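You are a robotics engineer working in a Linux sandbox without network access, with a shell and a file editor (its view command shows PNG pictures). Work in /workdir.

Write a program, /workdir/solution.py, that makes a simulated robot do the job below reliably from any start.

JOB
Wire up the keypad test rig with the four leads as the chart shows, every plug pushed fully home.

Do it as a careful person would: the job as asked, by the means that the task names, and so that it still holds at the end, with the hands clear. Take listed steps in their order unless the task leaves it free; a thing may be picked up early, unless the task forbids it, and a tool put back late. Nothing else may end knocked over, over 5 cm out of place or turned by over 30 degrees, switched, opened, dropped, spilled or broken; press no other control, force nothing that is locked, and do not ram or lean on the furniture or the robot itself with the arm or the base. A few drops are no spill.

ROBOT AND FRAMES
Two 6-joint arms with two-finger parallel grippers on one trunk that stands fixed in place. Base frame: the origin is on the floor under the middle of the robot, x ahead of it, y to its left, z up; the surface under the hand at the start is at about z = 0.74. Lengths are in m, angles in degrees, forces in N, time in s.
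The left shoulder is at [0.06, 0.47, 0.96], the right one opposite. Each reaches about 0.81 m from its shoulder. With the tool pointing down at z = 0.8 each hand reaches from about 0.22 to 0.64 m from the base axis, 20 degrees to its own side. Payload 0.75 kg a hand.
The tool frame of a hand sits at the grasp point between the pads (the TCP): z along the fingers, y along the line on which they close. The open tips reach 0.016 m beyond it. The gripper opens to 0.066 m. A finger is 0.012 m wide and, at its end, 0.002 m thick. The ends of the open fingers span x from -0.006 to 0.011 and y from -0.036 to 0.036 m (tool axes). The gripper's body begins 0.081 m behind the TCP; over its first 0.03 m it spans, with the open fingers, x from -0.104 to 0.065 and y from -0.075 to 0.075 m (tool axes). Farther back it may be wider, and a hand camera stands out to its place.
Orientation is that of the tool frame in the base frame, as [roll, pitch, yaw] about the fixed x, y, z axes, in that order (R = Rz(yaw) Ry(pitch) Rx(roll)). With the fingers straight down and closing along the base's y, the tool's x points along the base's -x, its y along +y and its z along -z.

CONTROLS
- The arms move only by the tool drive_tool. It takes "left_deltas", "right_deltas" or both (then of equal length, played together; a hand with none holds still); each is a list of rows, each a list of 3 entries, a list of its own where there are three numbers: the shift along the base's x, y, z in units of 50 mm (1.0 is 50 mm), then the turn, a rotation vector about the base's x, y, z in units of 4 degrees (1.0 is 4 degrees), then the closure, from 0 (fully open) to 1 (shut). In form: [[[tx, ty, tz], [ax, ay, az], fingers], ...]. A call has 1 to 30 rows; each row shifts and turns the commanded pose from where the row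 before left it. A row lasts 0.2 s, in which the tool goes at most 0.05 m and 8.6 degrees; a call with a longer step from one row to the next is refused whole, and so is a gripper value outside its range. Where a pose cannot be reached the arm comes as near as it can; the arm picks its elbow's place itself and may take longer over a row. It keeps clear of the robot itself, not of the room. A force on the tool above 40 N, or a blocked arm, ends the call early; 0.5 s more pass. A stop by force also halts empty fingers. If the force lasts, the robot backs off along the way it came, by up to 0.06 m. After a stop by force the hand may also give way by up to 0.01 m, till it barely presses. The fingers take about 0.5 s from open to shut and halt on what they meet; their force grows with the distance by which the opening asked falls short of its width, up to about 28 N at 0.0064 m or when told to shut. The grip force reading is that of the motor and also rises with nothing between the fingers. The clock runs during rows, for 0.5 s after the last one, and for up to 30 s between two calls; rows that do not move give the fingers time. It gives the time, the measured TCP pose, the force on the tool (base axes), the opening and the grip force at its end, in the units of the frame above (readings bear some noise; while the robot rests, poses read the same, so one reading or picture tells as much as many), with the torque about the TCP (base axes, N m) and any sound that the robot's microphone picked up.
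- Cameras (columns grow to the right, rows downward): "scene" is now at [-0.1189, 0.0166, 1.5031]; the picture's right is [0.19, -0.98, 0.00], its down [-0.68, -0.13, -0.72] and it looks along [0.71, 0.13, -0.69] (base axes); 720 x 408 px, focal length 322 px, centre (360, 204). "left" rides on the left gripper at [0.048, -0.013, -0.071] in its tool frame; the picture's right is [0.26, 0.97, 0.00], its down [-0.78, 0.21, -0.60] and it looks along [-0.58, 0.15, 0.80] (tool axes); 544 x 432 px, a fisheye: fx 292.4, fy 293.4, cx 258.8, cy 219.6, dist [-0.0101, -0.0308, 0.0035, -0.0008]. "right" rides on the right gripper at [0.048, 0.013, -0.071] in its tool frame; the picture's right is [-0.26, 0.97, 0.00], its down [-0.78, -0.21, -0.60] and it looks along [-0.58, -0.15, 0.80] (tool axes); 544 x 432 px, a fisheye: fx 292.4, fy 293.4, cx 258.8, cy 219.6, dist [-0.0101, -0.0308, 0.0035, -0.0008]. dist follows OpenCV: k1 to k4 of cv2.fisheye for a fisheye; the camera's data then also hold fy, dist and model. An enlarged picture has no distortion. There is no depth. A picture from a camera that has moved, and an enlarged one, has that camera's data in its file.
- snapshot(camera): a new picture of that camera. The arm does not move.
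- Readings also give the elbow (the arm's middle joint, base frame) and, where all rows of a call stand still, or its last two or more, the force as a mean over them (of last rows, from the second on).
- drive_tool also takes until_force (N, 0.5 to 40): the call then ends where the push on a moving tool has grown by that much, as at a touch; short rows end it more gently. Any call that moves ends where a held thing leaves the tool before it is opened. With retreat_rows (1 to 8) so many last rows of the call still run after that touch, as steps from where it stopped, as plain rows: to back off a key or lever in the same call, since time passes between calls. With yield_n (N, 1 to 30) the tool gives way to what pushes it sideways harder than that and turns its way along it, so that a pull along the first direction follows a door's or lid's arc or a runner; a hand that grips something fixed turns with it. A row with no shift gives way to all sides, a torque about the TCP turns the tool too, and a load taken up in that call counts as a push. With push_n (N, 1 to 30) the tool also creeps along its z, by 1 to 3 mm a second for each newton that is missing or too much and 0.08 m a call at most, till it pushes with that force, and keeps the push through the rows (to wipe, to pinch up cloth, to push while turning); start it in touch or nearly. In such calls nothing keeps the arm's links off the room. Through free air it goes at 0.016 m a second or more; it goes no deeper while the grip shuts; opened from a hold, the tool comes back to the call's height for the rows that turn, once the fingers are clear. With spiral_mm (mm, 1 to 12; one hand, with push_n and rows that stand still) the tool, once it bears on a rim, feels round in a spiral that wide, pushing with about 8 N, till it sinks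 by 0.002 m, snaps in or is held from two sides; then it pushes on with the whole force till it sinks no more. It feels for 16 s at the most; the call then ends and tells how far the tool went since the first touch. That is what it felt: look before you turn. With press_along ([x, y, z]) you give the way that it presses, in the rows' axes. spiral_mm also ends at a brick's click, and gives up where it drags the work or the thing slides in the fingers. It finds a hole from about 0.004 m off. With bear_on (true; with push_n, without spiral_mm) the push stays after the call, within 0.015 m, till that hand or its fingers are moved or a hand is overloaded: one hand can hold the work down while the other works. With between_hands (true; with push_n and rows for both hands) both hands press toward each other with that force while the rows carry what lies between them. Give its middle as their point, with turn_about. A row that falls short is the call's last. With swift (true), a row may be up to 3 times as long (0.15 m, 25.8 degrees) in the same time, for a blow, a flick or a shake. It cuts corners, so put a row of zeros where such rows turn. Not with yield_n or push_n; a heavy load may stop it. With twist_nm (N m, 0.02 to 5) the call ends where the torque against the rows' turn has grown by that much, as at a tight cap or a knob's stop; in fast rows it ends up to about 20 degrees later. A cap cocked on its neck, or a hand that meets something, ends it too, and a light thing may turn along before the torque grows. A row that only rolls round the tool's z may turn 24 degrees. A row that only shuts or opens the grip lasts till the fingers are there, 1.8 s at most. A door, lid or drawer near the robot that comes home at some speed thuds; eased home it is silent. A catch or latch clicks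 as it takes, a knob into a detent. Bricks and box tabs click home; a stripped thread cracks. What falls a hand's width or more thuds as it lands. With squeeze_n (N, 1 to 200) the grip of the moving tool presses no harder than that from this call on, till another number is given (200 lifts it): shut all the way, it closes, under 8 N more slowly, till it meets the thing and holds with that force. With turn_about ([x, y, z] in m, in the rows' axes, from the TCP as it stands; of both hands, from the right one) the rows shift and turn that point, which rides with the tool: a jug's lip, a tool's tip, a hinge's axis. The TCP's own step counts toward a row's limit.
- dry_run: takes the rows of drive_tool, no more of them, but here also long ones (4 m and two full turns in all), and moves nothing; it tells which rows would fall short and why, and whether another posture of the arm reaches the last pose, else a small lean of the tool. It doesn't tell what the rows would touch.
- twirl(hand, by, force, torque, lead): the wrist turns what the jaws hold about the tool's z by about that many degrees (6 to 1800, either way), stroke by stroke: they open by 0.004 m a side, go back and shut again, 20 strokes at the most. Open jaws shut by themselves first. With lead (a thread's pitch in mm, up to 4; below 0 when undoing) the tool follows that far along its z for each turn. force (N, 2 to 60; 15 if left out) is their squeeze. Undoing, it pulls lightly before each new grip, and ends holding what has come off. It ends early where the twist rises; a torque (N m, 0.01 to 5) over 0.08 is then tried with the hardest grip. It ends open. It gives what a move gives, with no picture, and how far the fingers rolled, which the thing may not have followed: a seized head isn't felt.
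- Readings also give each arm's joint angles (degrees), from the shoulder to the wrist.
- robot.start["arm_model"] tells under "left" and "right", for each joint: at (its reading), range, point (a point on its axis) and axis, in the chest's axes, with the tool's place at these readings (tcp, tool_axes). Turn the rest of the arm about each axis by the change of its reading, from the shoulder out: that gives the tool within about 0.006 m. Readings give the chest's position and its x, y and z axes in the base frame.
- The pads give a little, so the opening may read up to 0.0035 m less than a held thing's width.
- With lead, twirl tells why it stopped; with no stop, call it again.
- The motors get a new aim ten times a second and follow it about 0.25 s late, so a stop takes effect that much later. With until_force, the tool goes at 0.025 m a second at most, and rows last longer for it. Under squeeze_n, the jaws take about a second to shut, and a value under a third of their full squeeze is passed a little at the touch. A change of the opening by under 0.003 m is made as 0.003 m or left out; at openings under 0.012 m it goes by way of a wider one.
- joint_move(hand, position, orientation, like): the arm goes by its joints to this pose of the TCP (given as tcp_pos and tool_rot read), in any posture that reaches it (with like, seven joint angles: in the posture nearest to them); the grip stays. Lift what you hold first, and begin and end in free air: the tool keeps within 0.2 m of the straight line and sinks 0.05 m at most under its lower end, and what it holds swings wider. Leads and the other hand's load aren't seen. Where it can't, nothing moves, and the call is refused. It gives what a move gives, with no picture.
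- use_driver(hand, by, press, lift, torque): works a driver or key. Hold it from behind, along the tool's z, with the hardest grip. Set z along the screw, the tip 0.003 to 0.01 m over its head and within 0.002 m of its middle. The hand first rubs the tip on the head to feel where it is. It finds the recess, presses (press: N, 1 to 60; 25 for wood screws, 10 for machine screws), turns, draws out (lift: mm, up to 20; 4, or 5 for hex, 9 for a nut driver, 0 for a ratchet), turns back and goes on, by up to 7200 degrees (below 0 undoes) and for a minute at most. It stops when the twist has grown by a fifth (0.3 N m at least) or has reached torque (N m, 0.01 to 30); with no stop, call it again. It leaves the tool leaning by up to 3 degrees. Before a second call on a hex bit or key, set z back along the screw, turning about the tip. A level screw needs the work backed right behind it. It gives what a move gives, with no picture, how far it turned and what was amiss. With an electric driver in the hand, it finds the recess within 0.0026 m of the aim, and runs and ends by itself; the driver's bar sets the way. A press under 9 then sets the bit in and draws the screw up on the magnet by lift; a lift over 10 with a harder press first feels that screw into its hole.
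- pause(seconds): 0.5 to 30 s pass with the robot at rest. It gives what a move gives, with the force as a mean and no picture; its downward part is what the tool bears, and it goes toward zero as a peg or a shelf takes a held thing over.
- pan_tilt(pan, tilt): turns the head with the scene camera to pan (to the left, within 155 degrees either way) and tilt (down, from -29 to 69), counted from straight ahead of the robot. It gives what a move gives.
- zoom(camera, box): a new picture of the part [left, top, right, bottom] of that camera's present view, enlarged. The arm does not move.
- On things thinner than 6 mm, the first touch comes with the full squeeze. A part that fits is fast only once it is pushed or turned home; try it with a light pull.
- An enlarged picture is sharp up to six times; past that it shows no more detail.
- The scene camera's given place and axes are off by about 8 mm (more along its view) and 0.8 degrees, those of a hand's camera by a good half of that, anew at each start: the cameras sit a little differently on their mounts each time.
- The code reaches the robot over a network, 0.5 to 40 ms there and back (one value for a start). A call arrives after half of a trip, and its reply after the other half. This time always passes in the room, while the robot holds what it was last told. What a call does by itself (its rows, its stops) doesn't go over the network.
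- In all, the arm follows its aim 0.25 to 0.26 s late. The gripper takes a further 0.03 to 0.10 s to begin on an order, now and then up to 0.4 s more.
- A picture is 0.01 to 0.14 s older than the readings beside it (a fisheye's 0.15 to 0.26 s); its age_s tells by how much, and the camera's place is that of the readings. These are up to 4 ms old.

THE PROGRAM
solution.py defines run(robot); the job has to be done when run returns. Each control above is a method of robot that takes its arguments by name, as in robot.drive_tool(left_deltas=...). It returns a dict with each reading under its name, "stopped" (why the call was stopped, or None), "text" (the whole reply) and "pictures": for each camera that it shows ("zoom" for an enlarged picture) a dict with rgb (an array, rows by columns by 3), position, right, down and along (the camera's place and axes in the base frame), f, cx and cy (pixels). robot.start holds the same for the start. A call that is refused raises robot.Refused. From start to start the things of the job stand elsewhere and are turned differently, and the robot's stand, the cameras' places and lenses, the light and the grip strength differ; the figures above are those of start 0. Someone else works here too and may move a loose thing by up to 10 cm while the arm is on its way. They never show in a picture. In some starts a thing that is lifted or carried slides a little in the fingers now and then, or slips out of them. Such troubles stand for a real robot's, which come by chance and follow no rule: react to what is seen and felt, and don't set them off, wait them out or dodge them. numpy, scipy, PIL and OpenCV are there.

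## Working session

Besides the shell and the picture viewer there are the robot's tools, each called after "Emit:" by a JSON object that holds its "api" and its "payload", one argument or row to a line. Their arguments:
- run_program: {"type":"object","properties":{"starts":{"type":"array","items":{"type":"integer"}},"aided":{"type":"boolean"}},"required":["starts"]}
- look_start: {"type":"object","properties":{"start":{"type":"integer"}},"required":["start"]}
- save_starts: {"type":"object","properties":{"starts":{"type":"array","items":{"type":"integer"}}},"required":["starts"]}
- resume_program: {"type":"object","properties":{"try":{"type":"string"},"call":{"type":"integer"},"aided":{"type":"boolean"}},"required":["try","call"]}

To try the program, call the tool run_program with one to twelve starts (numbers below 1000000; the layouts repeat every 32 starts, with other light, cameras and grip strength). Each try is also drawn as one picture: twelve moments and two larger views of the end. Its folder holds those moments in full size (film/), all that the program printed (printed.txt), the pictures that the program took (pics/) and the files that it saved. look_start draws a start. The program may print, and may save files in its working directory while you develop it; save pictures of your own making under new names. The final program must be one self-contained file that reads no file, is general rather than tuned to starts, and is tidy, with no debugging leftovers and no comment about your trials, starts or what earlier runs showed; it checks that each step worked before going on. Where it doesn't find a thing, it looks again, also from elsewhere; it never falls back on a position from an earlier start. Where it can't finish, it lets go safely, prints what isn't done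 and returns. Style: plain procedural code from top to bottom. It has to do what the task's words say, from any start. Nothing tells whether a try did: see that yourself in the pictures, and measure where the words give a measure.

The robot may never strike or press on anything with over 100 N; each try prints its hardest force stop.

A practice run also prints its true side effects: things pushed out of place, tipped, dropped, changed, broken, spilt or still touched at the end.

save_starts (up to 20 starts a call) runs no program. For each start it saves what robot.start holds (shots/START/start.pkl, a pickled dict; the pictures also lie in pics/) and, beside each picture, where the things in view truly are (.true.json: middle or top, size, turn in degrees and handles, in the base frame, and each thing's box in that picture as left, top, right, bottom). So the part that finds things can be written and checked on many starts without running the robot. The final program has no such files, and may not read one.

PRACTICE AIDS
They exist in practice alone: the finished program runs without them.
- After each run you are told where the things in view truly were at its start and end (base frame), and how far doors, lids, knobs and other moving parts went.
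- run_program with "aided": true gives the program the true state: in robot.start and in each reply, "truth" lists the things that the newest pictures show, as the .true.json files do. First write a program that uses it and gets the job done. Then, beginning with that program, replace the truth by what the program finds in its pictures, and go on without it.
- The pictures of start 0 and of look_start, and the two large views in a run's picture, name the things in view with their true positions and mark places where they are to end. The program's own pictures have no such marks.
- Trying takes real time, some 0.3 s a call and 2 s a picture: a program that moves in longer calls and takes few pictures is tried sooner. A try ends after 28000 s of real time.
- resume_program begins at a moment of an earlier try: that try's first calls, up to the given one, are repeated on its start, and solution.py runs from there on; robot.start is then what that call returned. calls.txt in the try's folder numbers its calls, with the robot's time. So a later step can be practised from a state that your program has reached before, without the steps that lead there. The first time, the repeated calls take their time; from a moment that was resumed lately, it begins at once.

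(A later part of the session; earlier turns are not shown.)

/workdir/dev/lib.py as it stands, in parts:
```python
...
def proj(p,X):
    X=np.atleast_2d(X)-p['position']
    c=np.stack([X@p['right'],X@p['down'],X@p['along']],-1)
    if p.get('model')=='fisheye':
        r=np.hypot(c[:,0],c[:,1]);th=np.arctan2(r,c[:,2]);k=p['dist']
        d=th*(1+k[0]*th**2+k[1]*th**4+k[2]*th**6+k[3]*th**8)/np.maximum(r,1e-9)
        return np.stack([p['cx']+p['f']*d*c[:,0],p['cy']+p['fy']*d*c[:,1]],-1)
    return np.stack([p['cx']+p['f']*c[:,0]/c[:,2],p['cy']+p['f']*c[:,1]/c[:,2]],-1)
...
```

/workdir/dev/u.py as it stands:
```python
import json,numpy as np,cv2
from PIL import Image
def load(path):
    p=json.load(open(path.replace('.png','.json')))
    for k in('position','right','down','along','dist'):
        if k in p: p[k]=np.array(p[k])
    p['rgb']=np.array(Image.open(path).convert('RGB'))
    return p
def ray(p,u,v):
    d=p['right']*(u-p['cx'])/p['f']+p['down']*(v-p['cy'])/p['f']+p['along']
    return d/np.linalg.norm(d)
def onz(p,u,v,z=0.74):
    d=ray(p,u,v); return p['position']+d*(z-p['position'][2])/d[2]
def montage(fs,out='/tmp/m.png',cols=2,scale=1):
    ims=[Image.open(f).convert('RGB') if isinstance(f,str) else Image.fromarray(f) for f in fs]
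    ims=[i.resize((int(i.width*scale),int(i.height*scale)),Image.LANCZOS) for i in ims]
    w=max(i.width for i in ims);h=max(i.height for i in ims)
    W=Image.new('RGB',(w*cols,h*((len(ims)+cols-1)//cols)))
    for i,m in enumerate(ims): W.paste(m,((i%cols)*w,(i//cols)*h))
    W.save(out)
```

Emit:
{"api": "run_program", "payload": {
  "starts": [10]
}}

```text
start 10: the program ran to its end; ended at 77 s after 144 calls; force stops 0; side effects: none; picture: runs/007_start10/film.png
truly, at the start (base frame, m): red lead middle [0.445, 0.009, 0.743]; red plug middle [0.48, 0.187, 0.746], turned -5.0 degrees; red plug middle [0.416, -0.17, 0.746], turned 174.0 degrees; yellow lead middle [0.432, 0.051, 0.743]; yellow plug middle [0.405, 0.282, 0.746], turned -6.0 degrees; yellow plug middle [0.474, -0.181, 0.746], turned -175.0 degrees; green lead middle [0.424, 0.035, 0.745]; green plug middle [0.47, 0.268, 0.746], turned -1.0 degrees; green plug middle [0.357, -0.193, 0.746], turned 166.0 degrees; blue lead middle [0.279, -0.008, 0.742]; blue plug middle [0.291, 0.265, 0.746], turned -3.0 degrees; blue plug middle [0.265, -0.281, 0.746], turned 177.0 degrees
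truly, at the end (base frame, m): red lead middle [0.445, 0.009, 0.743]; red plug middle [0.48, 0.187, 0.746], turned -5.0 degrees; red plug middle [0.416, -0.17, 0.746], turned 174.0 degrees; yellow lead middle [0.432, 0.051, 0.743]; yellow plug middle [0.405, 0.282, 0.746], turned -6.0 degrees; yellow plug middle [0.474, -0.181, 0.746], turned -175.0 degrees; green lead middle [0.424, 0.035, 0.745]; green plug middle [0.47, 0.268, 0.746], turned -1.0 degrees; green plug middle [0.357, -0.193, 0.746], turned 166.0 degrees; blue lead middle [0.279, -0.008, 0.742]; blue plug middle [0.291, 0.265, 0.746], turned -3.0 degrees; blue plug middle [0.265, -0.281, 0.746], turned 177.0 degrees; wiring chart middle [0.809, 0.1, 0.99], turned -90.0 degrees
```

```bash
cd /workdir; python3 dev/reg1.py runs/007_start10
```

```text
first [  0.0   0.0   0.0] read [ -9.1   6.1  -1.4] [ -0.1   0.3  -0.4] true [  0.0   0.0   0.0] [  0.0   0.0   0.0] [ -7.4   7.9   2.7]
y [  0.0   2.0   0.0] read [ -9.1   6.0  -1.5] [ -0.1   0.3  -0.5] true [ -0.2  -1.8  -0.2] [  0.3  -0.2   1.1] [ -8.3   7.8   3.2]
y [  0.0   4.0   0.0] read [ -7.7   7.2  -1.3] [  0.0   0.3  -0.5] true [  1.5  -1.1  -0.2] [  0.4  -0.5   1.4] [ -5.1   2.1   1.9]
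y [  0.0   6.0   0.0] read [ -6.2   7.8  -1.2] [ -0.1   0.2  -0.5] true [  2.7  -0.9  -0.4] [  0.4  -0.5   1.3] [ -2.3   1.3   1.6]
y [  0.0   8.0   0.0] read [ -5.8   7.6  -1.3] [ -0.3   0.2  -0.5] true [  3.3  -0.2  -0.5] [  0.2  -0.5   1.4] [  2.9  -5.4   0.5]
y [  0.0  10.0   0.0] read [ -5.6  10.0  -3.1] [ -0.3   0.2  -0.5] true [  3.7   3.1  -2.2] [ -0.1  -0.2   0.1] [  3.1  -5.5   0.1]
y [  0.0   8.0   0.0] read [ -5.6  10.2  -3.2] [ -0.3   0.2  -0.5] true [  3.8   3.4  -2.3] [ -0.1  -0.2   0.1] [  0.7  -2.0   0.5]
y [  0.0   6.0   0.0] read [ -6.0  11.4  -3.5] [  0.0   0.4  -0.4] true [  3.7   4.4  -2.4] [  0.1  -0.1   0.5] [ -3.8   5.3   0.4]
y [  0.0   4.0   0.0] read [ -5.2  10.5  -1.9] [ -0.1   0.3  -0.2] true [  4.5   3.4  -0.8] [  0.1  -0.2   0.7] [ -7.3   7.9   1.7]
y [  0.0   2.0   0.0] read [ -3.7   9.5  -1.1] [ -0.1   0.3  -0.0] true [  5.5   1.3  -0.5] [  0.3  -0.7   1.9] [ -7.6   8.7   2.8]
y [  0.0   0.0   0.0] read [ -2.9   8.4  -1.1] [ -0.2   0.3   0.0] true [  6.4   0.1  -0.1] [  0.2  -0.4   1.9] [ -7.0   7.8   3.4]
y [  0.0  -2.0   0.0] read [ -2.8   6.1  -1.6] [ -0.1   0.3   0.1] true [  6.5  -2.0  -0.6] [  0.3  -0.6   2.0] [ -7.5   8.8   2.6]
y [  0.0  -4.0   0.0] read [ -3.7   3.9  -1.1] [ -0.1   0.3  -0.0] true [  5.0  -4.1   0.1] [  0.3  -0.5   1.8] [ -8.1   8.7   2.8]
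y [  0.0  -6.0   0.0] read [ -3.5   2.6  -1.4] [ -0.1   0.3  -0.0] true [  5.7  -5.5  -0.7] [  0.3  -0.7   1.9] [ -7.0   8.7   1.9]
y [  0.0  -8.0   0.0] read [ -3.2   0.7  -1.4] [ -0.1   0.3  -0.0] true [  5.9  -7.5  -0.7] [  0.3  -0.9   1.9] [ -7.7   9.3   2.4]
y [  0.0 -10.0   0.0] read [ -3.8  -1.7  -2.5] [  0.0   0.3  -0.3] true [  5.5 -10.0  -1.8] [  0.4  -0.8   1.7] [ -6.9   9.1   2.9]
y [  0.0  -8.0   0.0] read [ -3.7  -1.9  -2.4] [  0.0   0.3  -0.3] true [  5.6 -10.3  -1.8] [  0.4  -0.7   1.7] [ -3.2   2.9   3.4]
y [  0.0  -6.0   0.0] read [ -3.7  -2.5  -2.3] [ -0.1   0.2  -0.3] true [  5.4 -10.9  -1.8] [  0.3  -0.9   1.7] [  1.0  -1.3   2.1]
y [  0.0  -4.0   0.0] read [ -4.4  -2.0  -3.7] [ -0.2   0.3  -0.5] true [  4.9 -10.7  -2.5] [  0.3  -0.8   1.5] [  3.5  -4.3   0.1]
y [  0.0  -2.0   0.0] read [ -6.9   0.3  -6.9] [  0.2   0.6  -0.7] true [  2.5  -8.2  -6.0] [  0.6  -0.3   1.3] [  6.0  -7.7  -1.7]
y [  0.0   0.0   0.0] read [ -7.7   1.7  -8.1] [  0.4   0.7  -0.7] true [  1.8  -6.6  -7.2] [  0.8  -0.1   1.2] [  6.7  -7.2  -2.2]
z [  0.0   0.0   2.0] read [ -7.9   2.0  -8.2] [  0.4   0.7  -0.7] true [  1.5  -6.2  -7.4] [  0.9   0.0   1.2] [  5.3  -7.7  -6.1]
z [  0.0   0.0   4.0] read [ -8.4   2.7  -8.4] [  0.6   1.0  -0.7] true [  0.9  -5.6  -7.5] [  1.1   0.3   1.3] [  3.6  -5.5  -6.8]
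z [  0.0   0.0   6.0] read [ -8.9   3.4  -7.9] [  0.7   1.1  -0.7] true [  0.3  -5.0  -7.1] [  1.2   0.3   1.3] [  1.5  -3.5  -6.7]
z [  0.0   0.0   8.0] read [ -8.8   4.2  -6.5] [  0.8   1.3  -0.6] true [  0.5  -4.7  -5.4] [  1.3   0.5   1.3] [ -1.5  -0.4  -6.4]
z [  0.0   0.0  10.0] read [ -8.3   4.3  -4.5] [  0.7   1.2  -0.6] true [  0.9  -4.0  -3.9] [  1.2   0.4   1.4] [  1.2  -3.0  -5.8]
z [  0.0   0.0   8.0] read [ -8.1   4.2  -4.3] [  0.7   1.2  -0.6] true [  1.2  -4.1  -3.8] [  1.2   0.3   1.4] [  2.0  -2.7  -5.3]
z [  0.0   0.0   6.0] read [ -7.7   4.1  -4.1] [  0.6   1.0  -0.7] true [  1.3  -4.0  -3.3] [  1.1   0.1   1.2] [  5.2  -4.4  -3.0]
z [  0.0   0.0   4.0] read [ -6.3   3.3  -3.3] [  0.5   0.6  -0.8] true [  2.4  -5.2  -3.2] [  0.9  -0.3   1.0] [  5.2  -5.7  -2.3]
z [  0.0   0.0   2.0] read [ -5.3   3.2  -2.8] [  0.4   0.3  -0.7] true [  3.6  -5.1  -2.4] [  0.8  -0.7   1.2] [  4.4  -4.5  -1.1]
z [  0.0   0.0   0.0] read [ -4.9   2.9  -2.6] [  0.3   0.2  -0.8] true [  4.0  -5.4  -2.2] [  0.7  -0.8   1.1] [  3.1  -1.8   0.6]
z [  0.0   0.0  -2.0] read [ -4.3   2.3  -2.7] [  0.1  -0.0  -0.7] true [  4.6  -6.0  -2.1] [  0.5  -1.0   1.2] [  0.1  -1.0   2.4]
z [  0.0   0.0  -4.0] read [ -3.8   1.9  -2.6] [ -0.1  -0.2  -0.6] true [  5.0  -6.4  -2.2] [  0.3  -1.2   1.2] [  1.3  -0.3   3.4]
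z [  0.0   0.0  -6.0] read [ -4.1   1.8  -4.5] [ -0.1  -0.1  -0.6] true [  4.8  -6.5  -3.7] [  0.3  -1.2   1.3] [  0.0  -0.3   4.3]
z [  0.0   0.0  -8.0] read [ -3.9   1.6  -7.9] [ -0.2  -0.2  -0.6] true [  5.1  -6.7  -6.9] [  0.2  -0.9   1.3] [  0.2  -0.1   4.0]
z [  0.0   0.0 -10.0] read [ -4.0   1.9  -9.0] [ -0.1  -0.1  -0.6] true [  5.0  -6.6  -8.1] [  0.3  -0.6   1.3] [ -1.2   0.3   3.8]
z [  0.0   0.0  -8.0] read [ -4.0   1.9  -9.0] [ -0.2  -0.1  -0.7] true [  5.0  -6.6  -8.1] [  0.2  -0.6   1.2] [ -0.1  -0.5   0.8]
z [  0.0   0.0  -6.0] read [ -4.5   2.4  -9.3] [ -0.0   0.0  -0.5] true [  4.4  -6.0  -8.4] [  0.4  -0.6   1.4] [  1.7  -2.7   0.7]
z [  0.0   0.0  -4.0] read [ -4.9   3.1  -9.5] [  0.1   0.2  -0.3] true [  4.2  -5.3  -8.7] [  0.6  -0.5   1.6] [  1.1  -0.8  -0.9]
z [  0.0   0.0  -2.0] read [ -5.5   4.0  -9.6] [  0.3   0.4  -0.3] true [  3.6  -4.4  -8.7] [  0.7  -0.2   1.6] [  0.6  -0.6  -1.9]
z [  0.0   0.0   0.0] read [ -6.1   4.6  -9.9] [  0.5   0.6  -0.2] true [  3.0  -3.6  -9.2] [  1.0  -0.1   1.6] [  1.9  -2.3  -4.1]
x [  2.0   0.0   0.0] read [ -6.1   4.5  -9.6] [  0.6   0.7  -0.4] true [  3.0  -3.7  -8.8] [  1.1   0.0   1.5] [ -4.4   3.3  -2.8]
x [  4.0   0.0   0.0] read [ -4.6   3.8  -8.1] [  0.5   0.5  -0.6] true [  4.0  -4.0  -8.0] [  1.0  -0.1   1.3] [ -5.7   4.3  -1.1]
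x [  6.0   0.0   0.0] read [ -1.0   2.7  -5.1] [  0.2   0.3  -0.5] true [  8.0  -5.5  -4.7] [  0.7  -0.7   1.4] [ -6.5   6.7   0.2]
x [  8.0   0.0   0.0] read [ -0.2   2.9  -4.6] [  0.2   0.3  -0.5] true [  8.8  -5.6  -3.8] [  0.6  -0.7   1.5] [ -7.6   6.8   1.1]
x [ 10.0   0.0   0.0] read [  2.0   2.4  -2.9] [  0.0   0.2  -0.5] true [ 10.6  -6.0  -2.4] [  0.5  -0.7   1.4] [ -8.9   7.4   2.9]
x [  8.0   0.0   0.0] read [  2.2   2.4  -2.8] [  0.0   0.2  -0.5] true [ 11.1  -6.0  -2.1] [  0.4  -0.7   1.4] [ -0.3   1.5   0.7]
x [  6.0   0.0   0.0] read [  2.5   2.6  -2.8] [  0.1   0.1  -0.5] true [ 11.5  -5.7  -2.3] [  0.5  -0.9   1.4] [  4.3  -3.9   0.2]
x [  4.0   0.0   0.0] read [  1.4   4.0  -4.3] [  0.2   0.2  -0.3] true [ 10.6  -4.5  -3.5] [  0.6  -0.8   1.7] [  5.6  -4.9  -0.4]
x [  2.0   0.0   0.0] read [ -0.2   4.8  -6.0] [  0.3   0.2  -0.2] true [  9.3  -3.7  -5.1] [  0.7  -0.9   1.8] [  7.1  -5.1  -0.9]
x [  0.0   0.0   0.0] read [ -2.6   6.5  -8.6] [  0.5   0.5  -0.1] true [  7.4  -1.8  -7.3] [  1.0  -0.2   1.8] [  8.0  -6.4  -1.9]
x [ -2.0   0.0   0.0] read [ -5.1   6.6 -10.0] [  0.6   0.6  -0.1] true [  4.5  -0.6  -8.8] [  0.8   0.3   0.7] [  8.7  -7.4  -3.6]
x [ -4.0   0.0   0.0] read [ -8.3   7.0 -12.1] [  0.8   0.7  -0.1] true [  1.6  -0.4 -10.5] [  1.0   0.3   0.7] [  9.2  -8.2  -4.8]
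x [ -6.0   0.0   0.0] read [-10.2   7.5 -12.0] [  0.8   0.8  -0.1] true [ -0.9  -0.9 -11.0] [  1.2   0.2   1.8] [  9.5  -7.9  -5.2]
x [ -8.0   0.0   0.0] read [-10.8   6.2 -10.6] [  0.7   0.7  -0.3] true [ -1.4  -0.7  -9.6] [  0.9   0.2   0.5] [  9.1  -8.4  -5.4]
x [-10.0   0.0   0.0] read [-13.1   7.2 -10.9] [  0.8   0.7  -0.1] true [ -3.8  -1.4 -10.4] [  1.2  -0.0   1.8] [  8.3  -8.3  -4.5]
x [ -8.0   0.0   0.0] read [-13.2   7.2 -10.8] [  0.8   0.7  -0.1] true [ -4.0  -1.3 -10.1] [  1.2  -0.0   1.8] [  4.4  -4.6  -5.3]
x [ -6.0   0.0   0.0] read [-13.3   7.0 -10.7] [  0.7   0.8  -0.1] true [ -4.1  -1.5 -10.1] [  1.1   0.1   1.8] [ -1.9   1.6  -2.6]
x [ -4.0   0.0   0.0] read [-12.5   6.2  -9.9] [  0.7   0.7  -0.3] true [ -3.0  -0.9  -8.9] [  0.9   0.2   0.5] [ -3.9   3.0  -1.4]
x [ -2.0   0.0   0.0] read [-11.7   5.2  -8.7] [  0.5   0.6  -0.4] true [ -2.3  -1.5  -7.8] [  0.7  -0.0   0.3] [ -4.6   4.0  -2.1]
x [  0.0   0.0   0.0] read [ -9.1   2.8  -5.8] [  0.4   0.4  -0.5] true [ -0.0  -5.6  -5.0] [  0.8  -0.3   1.4] [ -6.3   6.3  -1.1]
again [  0.0   0.0   0.0] read [ -5.6   4.3  -1.4] [  0.0   0.1  -0.3] true [  2.8  -3.2  -0.5] [  0.4  -0.7   1.4] [ -8.4   7.5   1.8]
again [  0.0   0.0   0.0] read [ -6.8   3.0  -1.9] [  0.0   0.1  -0.3] true [  1.9  -4.6  -1.1] [  0.4  -0.8   1.6] [ -8.1   7.3   2.6]
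again [  0.0   1.0   0.0] read [ -5.8   5.3  -1.0] [  0.0   0.1  -0.3] true [  3.1  -2.7  -0.2] [  0.5  -0.7   1.7] [ -8.2   7.7   2.0]
again [  0.0   2.0   0.0] read [ -7.5   6.3  -2.5] [  0.0   0.1  -0.3] true [  1.4   0.2  -1.4] [  0.2  -0.5   0.6] [ -8.8   7.9   2.2]
again [  0.0   2.0   1.0] read [ -6.8   5.4  -0.2] [  0.0   0.1  -0.3] true [  2.2  -2.3   0.4] [  0.5  -0.8   1.7] [ -8.6   7.4   2.5]
again [  0.0   2.0   2.0] read [ -5.7   7.3  -0.6] [  0.0   0.1  -0.3] true [  3.1  -0.4   0.4] [  0.5  -0.6   1.6] [ -8.9   7.2   2.7]
again [  0.0   0.0   0.0] read [ -5.9   3.3  -1.3] [  0.0   0.1  -0.3] true [  2.8  -4.4  -0.0] [  0.4  -0.9   1.6] [ -9.3   8.4   2.0]
```

```bash
cd /workdir; cat > /tmp/col.py <<'EOF'
import sys,glob,json;sys.path.insert(0,'/workdir/dev')
from u import *
from lib import proj
np.set_printoptions(precision=2,suppress=True,linewidth=200)
img=np.full((900,900,3),255,np.uint8)
def pl(c,col,r=3): cv2.circle(img,(int(450+c[0]*180),int(450-c[1]*180)),r,col,-1)
for i in range(16):
    p=load(f'shots/{i}/pics/000_scene.png');im=p['rgb'].astype(float)
    g=np.array([[x,y,.74] for x in np.arange(.25,.45,.01) for y in np.arange(-.2,.45,.01)]);uv=proj(p,g).astype(int)
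    t=np.median(im[uv[:,1].clip(0,407),uv[:,0].clip(0,719)],0);s=f'{i} table {t}'
    for th in json.load(open(f'shots/{i}/pics/000_scene.true.json'))['things']:
        if 'plug' in th['name']:
            l,tp,r,b=th['box'];w=im[tp-1:b+2,l-1:r+2].reshape(-1,3);L=np.log((w+8)/(t+8));c=np.stack([L[:,0]-L[:,1],L[:,2]-(L[:,0]+L[:,1])/2],-1)
            k=np.argsort(-np.hypot(*c.T))[:len(c)//5];cc=np.median(c[k],0)
            pl(cc,dict(r=(255,0,0),y=(200,170,0),g=(0,160,0),b=(0,0,255))[th['name'][0]])
            if th['centre'][1]>.15: s+=f" {th['name'][0]}{np.median(w[k],0)}{cc}"
    print(s)
EOF
python3 /tmp/col.py; python3 -c "
import sys;sys.path.insert(0,'dev')
from u import *
montage([f'shots/{i}/pics/000_{c}.png' for i in (2,4,7,8,10,12,13,15) for c in ('left','right')],cols=4,scale=0.6)"
```

```text
0 table [135. 129. 109.] r[141.   60.5  53. ][ 0.75 -0.32] y[182. 153.  46.][ 0.12 -0.89] g[58. 97. 65.][-0.51  0.03] b[ 53.  87. 154.][-0.49  0.94]
1 table [131. 129. 109.] r[132.  56.  46.][ 0.74 -0.37] y[147.5 128.5  40.5][ 0.12 -0.93] g[54. 97. 62.][-0.56  0.05] b[ 44.  79. 143.][-0.53  0.96]
2 table [150. 138. 114.] r[147.5  59.   49. ][ 0.76 -0.35] y[171.5 139.   39.5][ 0.12 -0.96] g[ 74. 123.  78.][-0.58  0.04] b[ 56.  88. 152.][-0.47  0.94]
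3 table [132. 123.  98.] r[136.  54.  45.][ 0.78 -0.34] y[155.  128.5  34. ][ 0.11 -1.1 ] g[55.  93.5 58. ][-0.57  0.05] b[ 49.   83.5 139.5][-0.54  0.98]
4 table [144. 137. 112.] r[132.  62.  51.][ 0.7  -0.32] y[202. 177.  61.][ 0.1  -0.77] g[61. 89. 60.][-0.41  0.01] b[ 59.   93.  148.5][-0.44  0.91]
5 table [133. 121.  97.] r[133.  55.  42.][ 0.73 -0.37] y[165.5 136.   34.5][ 0.11 -0.89] g[ 60.  103.   60.5][-0.59  0.02] b[ 48.   77.  133.5][-0.5   0.97]
6 table [148. 140. 116.] r[154.   64.5  55.5][ 0.72 -0.31] y[191.  162.5  51. ][ 0.11 -0.89] g[ 70.5 121.   75. ][-0.55  0.05] b[ 60.   99.  172.5][-0.5   0.95]
7 table [135. 127. 105.] r[148.  74.  58.][ 0.64 -0.31] y[180. 153.  51.][ 0.09 -0.82] g[62.5 94.5 64. ][-0.44  0.01] b[ 51.  82. 130.][-0.45  0.89]
8 table [154. 146. 125.] r[129.5  65.5  56. ][ 0.59 -0.27] y[194. 166.  62.][ 0.11 -0.8 ] g[ 77.5 118.   80.5][-0.41  0.01] b[ 66. 103. 171.][-0.42  0.86]
9 table [113. 117. 102.] r[118.   57.   50.5][ 0.74 -0.33] y[170. 157.  51.][ 0.11 -0.87] g[ 56. 101.  68.][-0.54  0.04] b[ 48.  85. 147.][-0.47  0.93]
10 table [152. 145. 123.] r[151.   62.5  54.5][ 0.73 -0.35] y[216. 186.  54.][ 0.1  -0.91] g[ 73.  118.   78.5][-0.5   0.02] b[ 60.5 100.  173.5][-0.49  0.93]
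11 table [119. 112.  93.] r[136.  60.  49.][ 0.71 -0.35] y[171.  147.5  49.5][ 0.09 -0.78] g[49. 81. 52.][-0.49  0.  ] b[ 47.5  79.5 135.5][-0.49  0.92]
12 table [94. 88. 75.] r[104.5  47.5  39.5][ 0.66 -0.29] y[140. 121.  40.][ 0.1  -0.83] g[47.5 75.5 49. ][-0.45  0.01] b[37. 56. 90.][-0.36  0.84]
13 table [126. 126. 109.] r[122.   56.5  50. ][ 0.77 -0.34] y[178.5 160.5  48.5][ 0.11 -0.95] g[55.5 98.5 66. ][-0.53  0.04] b[ 47.   88.5 158. ][-0.54  0.97]
14 table [114. 108.  94.] r[118.   52.5  48. ][ 0.7 -0.3] y[160.  139.5  46.5][ 0.09 -0.86] g[50. 82. 56.][-0.47  0.03] b[ 44.   73.5 134. ][-0.48  0.93]
15 table [170. 159. 131.] r[141.  60.  49.][ 0.71 -0.34] y[209.  177.5  60.5][ 0.1  -0.79] g[ 71. 106.  70.][-0.42  0.  ] b[ 70. 102. 164.][-0.43  0.87]
```

View /tmp/m.png

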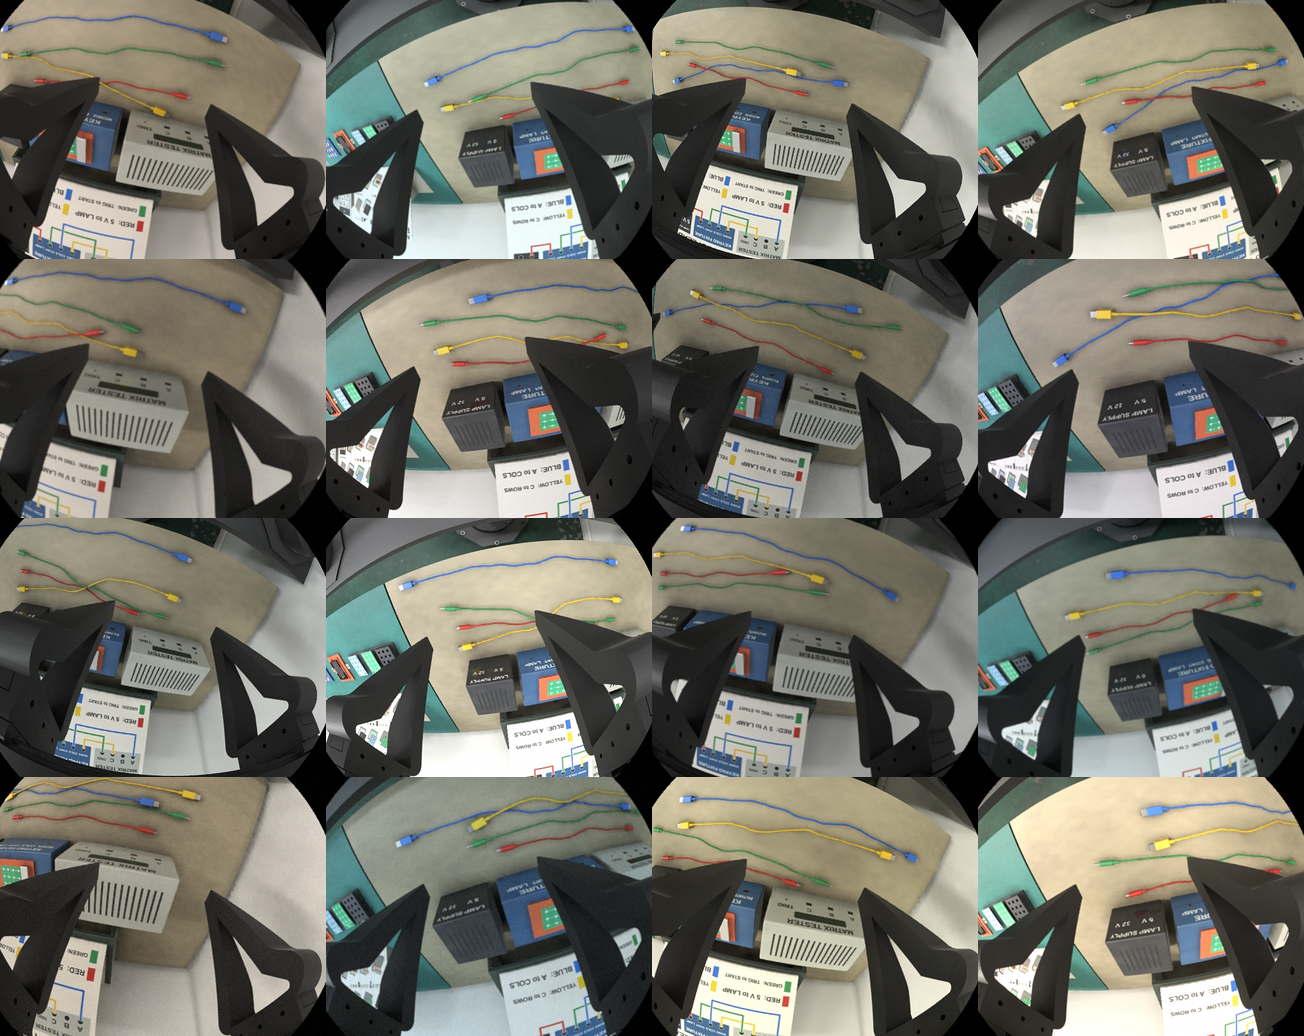

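```bash
cd /workdir; cat > dev/p1_vision.py <<'EOF'
import cv2
import numpy as np
from scipy.optimize import least_squares
from scipy.spatial.transform import Rotation

TABLE_Z = 0.74
UP = np.array([0.0, 0.0, 1.0])
# Log chroma (red-green, blue-yellow) of each lead against the bench top.
HUES = {"red": (0.78, -0.34), "yellow": (0.11, -0.95), "green": (-0.56, 0.04), "blue": (-0.52, 0.96)}
# Plug frame: origin in the front of the body, x toward the tip, y across, z up.
PLUGS = {
    "red": dict(flat=False, body=0.026, half=(0.006, 0.006), pin=0.010),
    "green": dict(flat=False, body=0.026, half=(0.006, 0.006), pin=0.014),
    "yellow": dict(flat=True, body=0.027, half=(0.008, 0.0065), pin=0.012),
    "blue": dict(flat=True, body=0.027, half=(0.008, 0.0065), pin=0.012),
}
SLEEVE = [0.012, 0.0036, 0.0026]
CORNER = [0.0012]


def turn(vector):
    return Rotation.from_rotvec(vector).as_matrix()


def turn_vector(matrix):
    return Rotation.from_matrix(matrix).as_rotvec()


def frame(rotation, origin):
    pose = np.eye(4)
    pose[:3, :3], pose[:3, 3] = rotation, origin
    return pose


def apply(pose, points):
    return np.asarray(points, float) @ pose[:3, :3].T + pose[:3, 3]


def inverse(pose):
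    return frame(pose[:3, :3].T, -pose[:3, :3].T @ pose[:3, 3])


def nudged(pose, step):
    """The pose turned by step[:3] and shifted by step[3:] in its own axes."""
    return pose @ frame(turn(step[:3]), step[3:])


def camera_pose(picture):
    axes = np.column_stack([picture["right"], picture["down"], picture["along"]])
    u, _, vt = np.linalg.svd(axes)
    return frame(u @ vt, picture["position"])


def project(picture, points):
    """Pixels of points that are given in the camera's axes."""
    points = np.asarray(points, float)
    x, y, z = points[..., 0], points[..., 1], points[..., 2]
    if picture.get("model") == "fisheye":
        side = np.maximum(np.hypot(x, y), 1e-9)
        angle = np.arctan2(side, z)
        scale = angle * np.polyval([*picture["dist"][::-1], 1.0], np.minimum(angle, 1.3) ** 2) / side
    else:
        scale = 1.0 / np.maximum(z, 1e-4)
    return np.stack([picture["cx"] - 0.5 + picture["f"] * x * scale,
                     picture["cy"] - 0.5 + picture.get("fy", picture["f"]) * y * scale], -1)


def sample(image, pixels):
    pixels = np.clip(pixels, -100, 5000).astype(np.float32)
    return cv2.remap(image, pixels[..., 0], pixels[..., 1], cv2.INTER_LINEAR)


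def chroma(rgb, bench):
    level = np.log((np.asarray(rgb, np.float32) + 8) / (np.float32(bench) + 8))
    return np.stack([level[..., 0] - level[..., 1], level[..., 2] - (level[..., 0] + level[..., 1]) / 2], -1)


def colour_score(rgb, bench, colour):
    """About 1 on a lead of this colour, 0 or less on everything else."""
    hue = np.float32(HUES[colour])
    seen = chroma(rgb, bench)
    along = seen @ hue / (hue @ hue)
    across = np.abs(seen @ np.float32([hue[1], -hue[0]])) / (hue @ hue)
    return np.clip(along - 1.5 * np.maximum(across - 0.15 * np.maximum(along, 0) - 0.08, 0), 0, 1)


def ring(x, radius, count=32):
    angle = np.arange(count) * 2 * np.pi / count
    return np.stack([np.full(count, x), radius * np.cos(angle), radius * np.sin(angle)], -1)


def plug_parts(colour):
    """Corner points of the plug's body, its sleeve and the first piece of cable."""
    plug = PLUGS[colour]
    back = -plug["body"]
    if plug["flat"]:
        ball = np.array([[x, y, z] for x in range(3) for y in range(3) for z in range(3) if x + y + z], float)
        ball = CORNER[0] * ball / np.linalg.norm(ball, axis=1, keepdims=True)
        corner = np.array([plug["body"] / 2, *plug["half"]]) - CORNER[0] + ball
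        body = np.vstack([corner * [a, b, c] for a in (-1, 1) for b in (-1, 1) for c in (-1, 1)]) + [back / 2, 0, 0]
    else:
        body = np.vstack([ring(0, plug["half"][0]), ring(back, plug["half"][0])])
    end = back - SLEEVE[0]
    return [body, np.vstack([ring(back, SLEEVE[1]), ring(end, SLEEVE[2])]),
            np.vstack([ring(end, 0.0028), ring(end - 0.01, 0.004)])]


def outline(picture, colour, pose, spacing):
    """Points of the plug (plug frame) on its outline in the picture, and the outward normals there."""
    parts = plug_parts(colour)
    pixels = [project(picture, apply(pose, part)).astype(np.float32) for part in parts]
    hulls = [cv2.convexHull(p, returnPoints=False).ravel() for p in pixels]
    points, normals = [], []
    for k in range(2):
        corners, flat = parts[k][hulls[k]], pixels[k][hulls[k]]
        edges = np.roll(flat, -1, 0) - flat
        lengths = np.linalg.norm(edges, axis=1) + 1e-6
        ends = np.cumsum(lengths)
        for s in np.arange(0, ends[-1], spacing):
            i = np.searchsorted(ends, s)
            share = 1 - (ends[i] - s) / lengths[i]
            at = flat[i] + share * edges[i]
            if all(cv2.pointPolygonTest(pixels[j][hulls[j]], (float(at[0]), float(at[1])), True) < -spacing / 2
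                   for j in range(3) if j != k):
                points.append(corners[i] + share * (corners[(i + 1) % len(corners)] - corners[i]))
                normals.append(np.array([edges[i][1], -edges[i][0]]) / lengths[i])
    return np.reshape(points, (-1, 3)), np.reshape(normals, (-1, 2))


def find_edges(rgb, score, pixels, normals, reach):
    """Along each normal, where the plug's colour ends; and whether it does so clearly."""
    steps = np.arange(-reach - 4, reach + 5)
    lines = pixels[:, None] + steps[None, :, None] * normals[:, None]
    profile = sample(score, lines)
    drop = cv2.filter2D(profile, -1, np.float32([[1, 1, 1, 1, 0, -1, -1, -1, -1]]) / 4)
    inner = drop[:, 4:-4] * (1 - 0.3 * np.abs(steps[4:-4]) / reach)
    best = inner.argmax(1) + 4
    rows = np.arange(len(pixels))
    colours = sample(rgb, lines)
    change = np.linalg.norm(np.gradient(colours, axis=1), axis=2)
    weight = change ** 3 * (np.abs(np.arange(len(steps)) - best[:, None]) <= 3) + 1e-9
    offset = (weight * steps).sum(1) / weight.sum(1)
    found = pixels + offset[:, None] * normals
    inside = (found > 4).all(1) & (found < np.array(rgb.shape[1::-1]) - 5).all(1)
    return found, (drop[rows, best] > 0.25) & inside


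def fit_plug(picture, bench, colour, guess, sigma, reaches=(0.003, 0.0015, 0.0008, 0.0005)):
    """Pose of the plug in the camera from its outline, and the share of the outline that fits."""
    rgb = cv2.GaussianBlur(picture["rgb"].astype(np.float32), (0, 0), 0.8)
    score = colour_score(rgb, bench, colour)
    step, share = np.zeros(6), 0.0
    per_metre = picture["f"] / np.linalg.norm(guess[:3, 3])
    for reach in reaches:
        pose = nudged(guess, step)
        points, normals = outline(picture, colour, pose, max(2.0, 0.0005 * per_metre))
        if len(points) < 12:
            return guess, 0.0
        found, clear = find_edges(rgb, score, project(picture, apply(pose, points)), normals,
                                  max(2, int(reach * per_metre)))
        if clear.sum() < 10:
            return guess, 0.0

        def miss(trial):
            return ((project(picture, apply(nudged(guess, trial), points)) - found) * normals).sum(1)[clear] / per_metre

        soft = max(reach / 4, 0.00012)

        def costs(trial):
            misses = miss(trial) / soft
            return np.r_[np.sign(misses) * np.sqrt(np.log1p(misses ** 2)) * soft / 0.0004, trial / sigma]

        step = least_squares(costs, step, x_scale=[0.05] * 3 + [0.001] * 3).x
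        share = (np.abs(miss(step)) < max(0.0004, 1.2 / per_metre)).sum() / len(points)
    return nudged(guess, step), share


def silhouette(picture, colour, pose, parts=2):
    mask = np.zeros(picture["rgb"].shape[:2], np.uint8)
    for part in plug_parts(colour)[:parts]:
        hull = cv2.convexHull(np.clip(project(picture, apply(pose, part)), -2000, 3000).astype(np.float32))
        cv2.fillConvexPoly(mask, np.round(hull).astype(np.int32), 1)
    return mask


def spot_plug(picture, bench, colour, guess):
    """The guess swung about the camera to where the picture shows the plug's shape best, and how well."""
    score = cv2.resize(colour_score(picture["rgb"], bench, colour), None, fx=0.5, fy=0.5, interpolation=cv2.INTER_AREA)
    shape = cv2.resize(silhouette(picture, colour, guess), score.shape[::-1], interpolation=cv2.INTER_NEAREST)
    if shape.sum() < 20:
        return guess, 0.0
    margin = max(2, int(0.0015 * picture["f"] / np.linalg.norm(guess[:3, 3])))
    around = cv2.dilate(shape, cv2.getStructuringElement(cv2.MORPH_ELLIPSE, (2 * margin + 1,) * 2)) - shape
    x, y, w, h = cv2.boundingRect(around)
    kernel = (shape / shape.sum() - 0.7 * around / around.sum())[y:y + h, x:x + w].astype(np.float32)
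    match = cv2.filter2D(np.clip(score / 0.6, 0, 1), -1, kernel, borderType=cv2.BORDER_CONSTANT)
    _, best, _, at = cv2.minMaxLoc(match)
    rays = np.array([[(2 * u - picture["cx"]) / picture["f"], (2 * v - picture["cy"]) / picture["f"], 1.0]
                     for u, v in ((x + w // 2, y + h // 2), at)])
    rays /= np.linalg.norm(rays, axis=1, keepdims=True)
    return frame(guess[:3, :3], turn(np.cross(*rays)) @ guess[:3, 3]), best
EOF
cat > dev/viz.py <<'EOF'
import sys;sys.path.insert(0,'/workdir/dev')
from u import load,montage,Image
import p1_vision as V, numpy as np, cv2
np.set_printoptions(precision=2,suppress=True,linewidth=200)
def draw(p,colour,pose,im=None,col=(255,0,255),V=V):
    im=p['rgb'].copy() if im is None else im
    pts,n=V.outline(p,colour,pose,4)
    for q in V.project(p,V.apply(pose,pts)): cv2.circle(im,(int(round(q[0])),int(round(q[1]))),0,col,-1)
    pl=V.PLUGS[colour]
    for X in ([pl['pin'],0,0],[0,0,0]):
        q=V.project(p,V.apply(pose,X));cv2.drawMarker(im,(int(round(q[0])),int(round(q[1]))),col,cv2.MARKER_CROSS,8)
    return im
EOF
cat > /tmp/t.py <<'EOF'
from viz import *
from p1_vision import *
ims=[]
for f,c,X in (('016','blue',[.386,.395]),('019','blue',[.386,.395]),('022','green',[.33,.394]),('026','red',[.476,.23])):
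    p=load(f'/workdir/runs/005_start0/pics/{f}_zoom.png');bench=np.median(p['rgb'].reshape(-1,3),0)
    g=inverse(camera_pose(p))@frame(turn([0,0,np.pi/2]),[X[0],X[1]+.013,.746])
    g,b=spot_plug(p,bench,c,g)
    for Lb in (.022,.024,.025,.026,.027,.028,.03):
        PLUGS[c]['body']=Lb
        q,s=fit_plug(p,bench,c,g,np.array([.08,.08,.15,.02,.02,.02]))
        W=camera_pose(p)@q
        print(f,Lb,'%.2f %.2f'%(b,s),W[:3,3]*1000,Rotation.from_matrix(W[:3,:3]).as_euler('xyz',degrees=True))
        if Lb==.026: ims.append(cv2.resize(draw(p,c,q)[130:400,100:450],None,fx=2,fy=2))
montage(ims)
EOF
cd dev; PYTHONPATH=. python3 /tmp/t.py
```

```text
Traceback (most recent call last):
  File "/tmp/t.py", line 1, in <module>
    from viz import *
  File "/workdir/dev/viz.py", line 2, in <module>
    from u import load,montage,Image
  File "/workdir/dev/u.py", line 1, in <module>
    import json,numpy as np,cv2
ModuleNotFoundError: No module named 'cv2'
```

View /tmp/m.png

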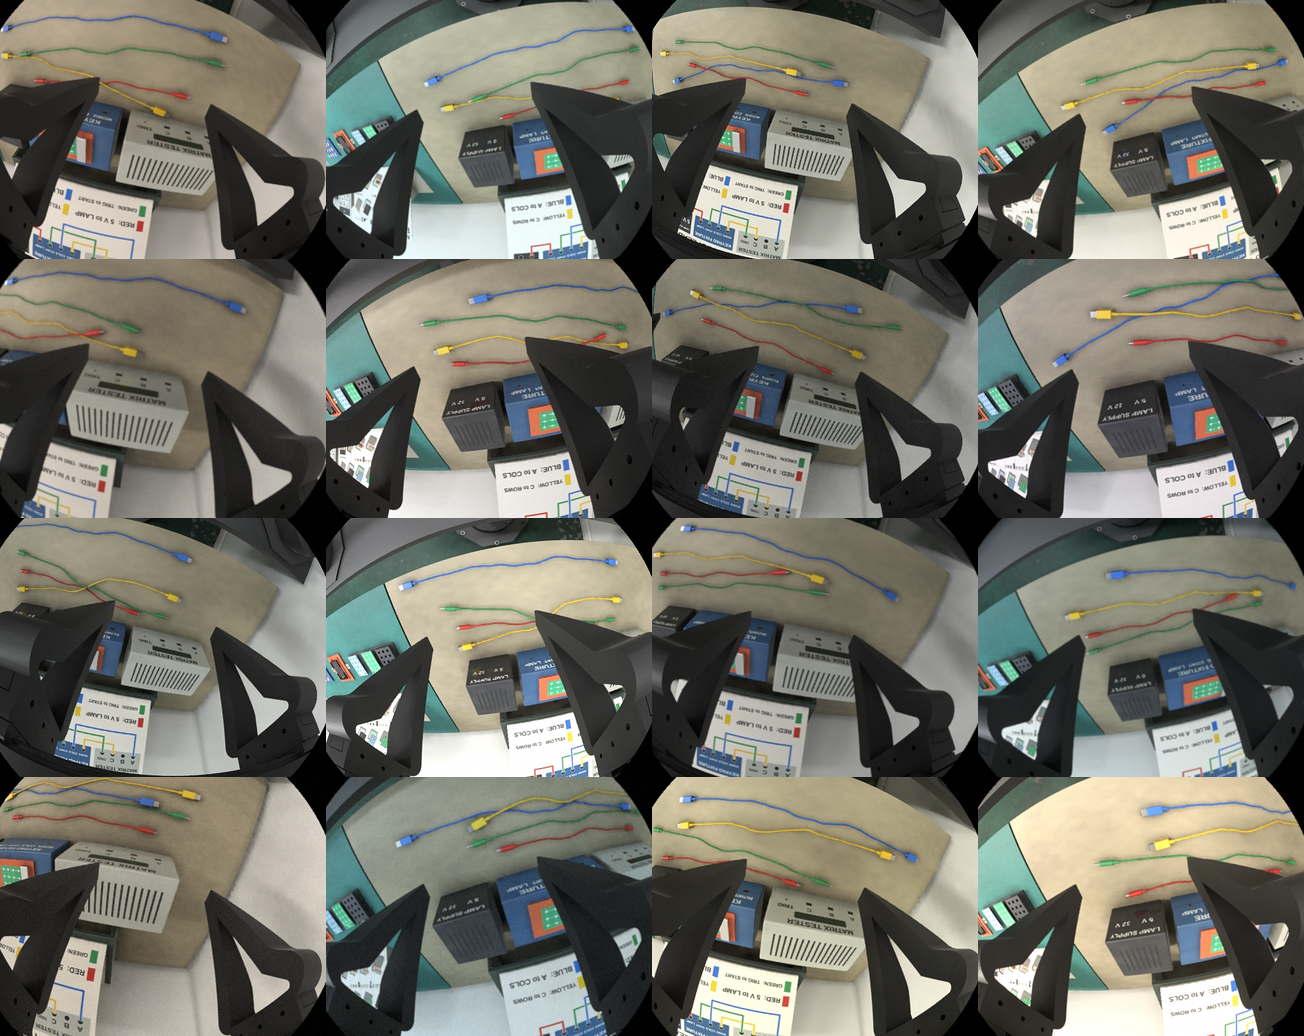

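```bash
cd /workdir/dev; echo $PYTHONPATH; cp /tmp/t.py t.py; python3 t.py
```

```text
016 0.022 0.75 0.67 [381.19 411.25 740.46] [-7.5   1.38 85.17]
016 0.024 0.75 0.74 [381.63 410.88 737.64] [-3.57  3.25 84.78]
016 0.025 0.75 0.79 [381.84 409.99 736.24] [-2.09  3.44 84.78]
016 0.026 0.75 0.80 [382.   409.49 735.21] [-0.98  2.46 84.91]
016 0.027 0.75 0.81 [382.1  409.19 734.63] [-0.13  0.74 85.11]
016 0.028 0.75 0.80 [382.09 409.34 734.81] [ 0.3  -1.74 85.49]
016 0.03 0.75 0.76 [382.15 408.86 734.25] [ 1.97 -5.04 86.06]
019 0.022 0.81 0.71 [384.98 406.82 751.74] [-14.24   1.62  85.87]
019 0.024 0.81 0.84 [383.77 406.09 754.44] [-16.96   3.31  85.78]
019 0.025 0.81 0.90 [384.04 406.59 753.93] [-15.7   -1.78  87.64]
019 0.026 0.81 0.94 [385.33 407.25 750.81] [-12.85  -1.45  87.4 ]
019 0.027 0.81 0.96 [386.8  407.95 747.22] [-9.28 -1.23 87.15]
019 0.028 0.81 0.92 [388.45 408.78 743.24] [-4.54 -1.76 87.16]
019 0.03 0.81 0.86 [391.54 410.32 735.66] [ 7.87 -1.95 87.48]
022 0.022 0.81 0.57 [322.69 403.82 756.29] [ 0.13 -0.19 88.11]
022 0.024 0.81 0.69 [327.92 406.55 743.06] [-0.82  0.27 86.17]
022 0.025 0.81 0.76 [327.73 406.39 743.79] [ 1.02  0.39 86.07]
022 0.026 0.81 0.76 [328.22 406.74 742.27] [ 0.2   0.04 86.22]
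022 0.027 0.81 0.97 [326.75 405.73 746.78] [-3.35  1.04 86.02]
022 0.028 0.81 0.97 [328.31 406.68 742.  ] [ 0.58  1.26 85.81]
022 0.03 0.81 0.86 [328.33 406.85 741.88] [ 0.1  -0.15 86.45]
026 0.022 0.90 0.67 [481.41 237.14 741.89] [-0.18 -0.4  88.89]
026 0.024 0.90 0.83 [477.87 235.87 749.58] [-6.1   0.97 88.39]
026 0.025 0.90 0.81 [476.23 235.43 752.99] [-9.01  0.47 88.65]
026 0.026 0.90 0.77 [481.47 237.11 741.79] [-0.45  0.02 88.71]
026 0.027 0.90 0.96 [479.51 236.49 745.71] [-5.79  0.23 88.65]
026 0.028 0.90 0.96 [481.32 237.07 742.12] [-2.43 -0.03 88.78]
026 0.03 0.90 0.85 [481.54 237.19 741.59] [ 0.48 -0.47 89.02]
```

```bash
cd /workdir/dev; sed -i 's/body=0.02[67]/body=0.028/' p1_vision.py; cat > t.py <<'EOF'
from viz import *
from p1_vision import *
ims=[]
for f,c,X in (('016','blue',[.386,.395]),('019','blue',[.386,.395]),('022','green',[.33,.394]),('026','red',[.476,.23])):
    p=load(f'/workdir/runs/005_start0/pics/{f}_zoom.png');bench=np.median(p['rgb'].reshape(-1,3),0)
    g=inverse(camera_pose(p))@frame(turn([0,0,np.pi/2]),[X[0],X[1]+.013,.746])
    g,b=spot_plug(p,bench,c,g)
    q,s=fit_plug(p,bench,c,g,np.array([.03,.03,.15,.02,.02,.02]))
    # rectify on the plug's mid plane / top of metal, 0.1 mm per px
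    for z in ((0.004,) if c=='blue' else (0,)):
        v,u=np.mgrid[-110:110,-500:200]*1e-4
        im=sample(p['rgb'],project(p,apply(q,np.stack([u,-v,0*u+z],-1))))
        for x in range(0,700,20): cv2.line(im,(x,0),(x,20 if x%100==0 else 8),(0,0,0))
        for y in range(10,220,20): cv2.line(im,(699,y),(680 if y==110 else 692,y),(0,0,0))
        ims.append(im)
    ims.append(cv2.resize(draw(p,c,q)[(60,170,170,220)[len(ims)//2]:,100:450][:150],None,fx=2,fy=2))
montage(ims)
EOF
python3 t.py
```

```text
(no output)
```

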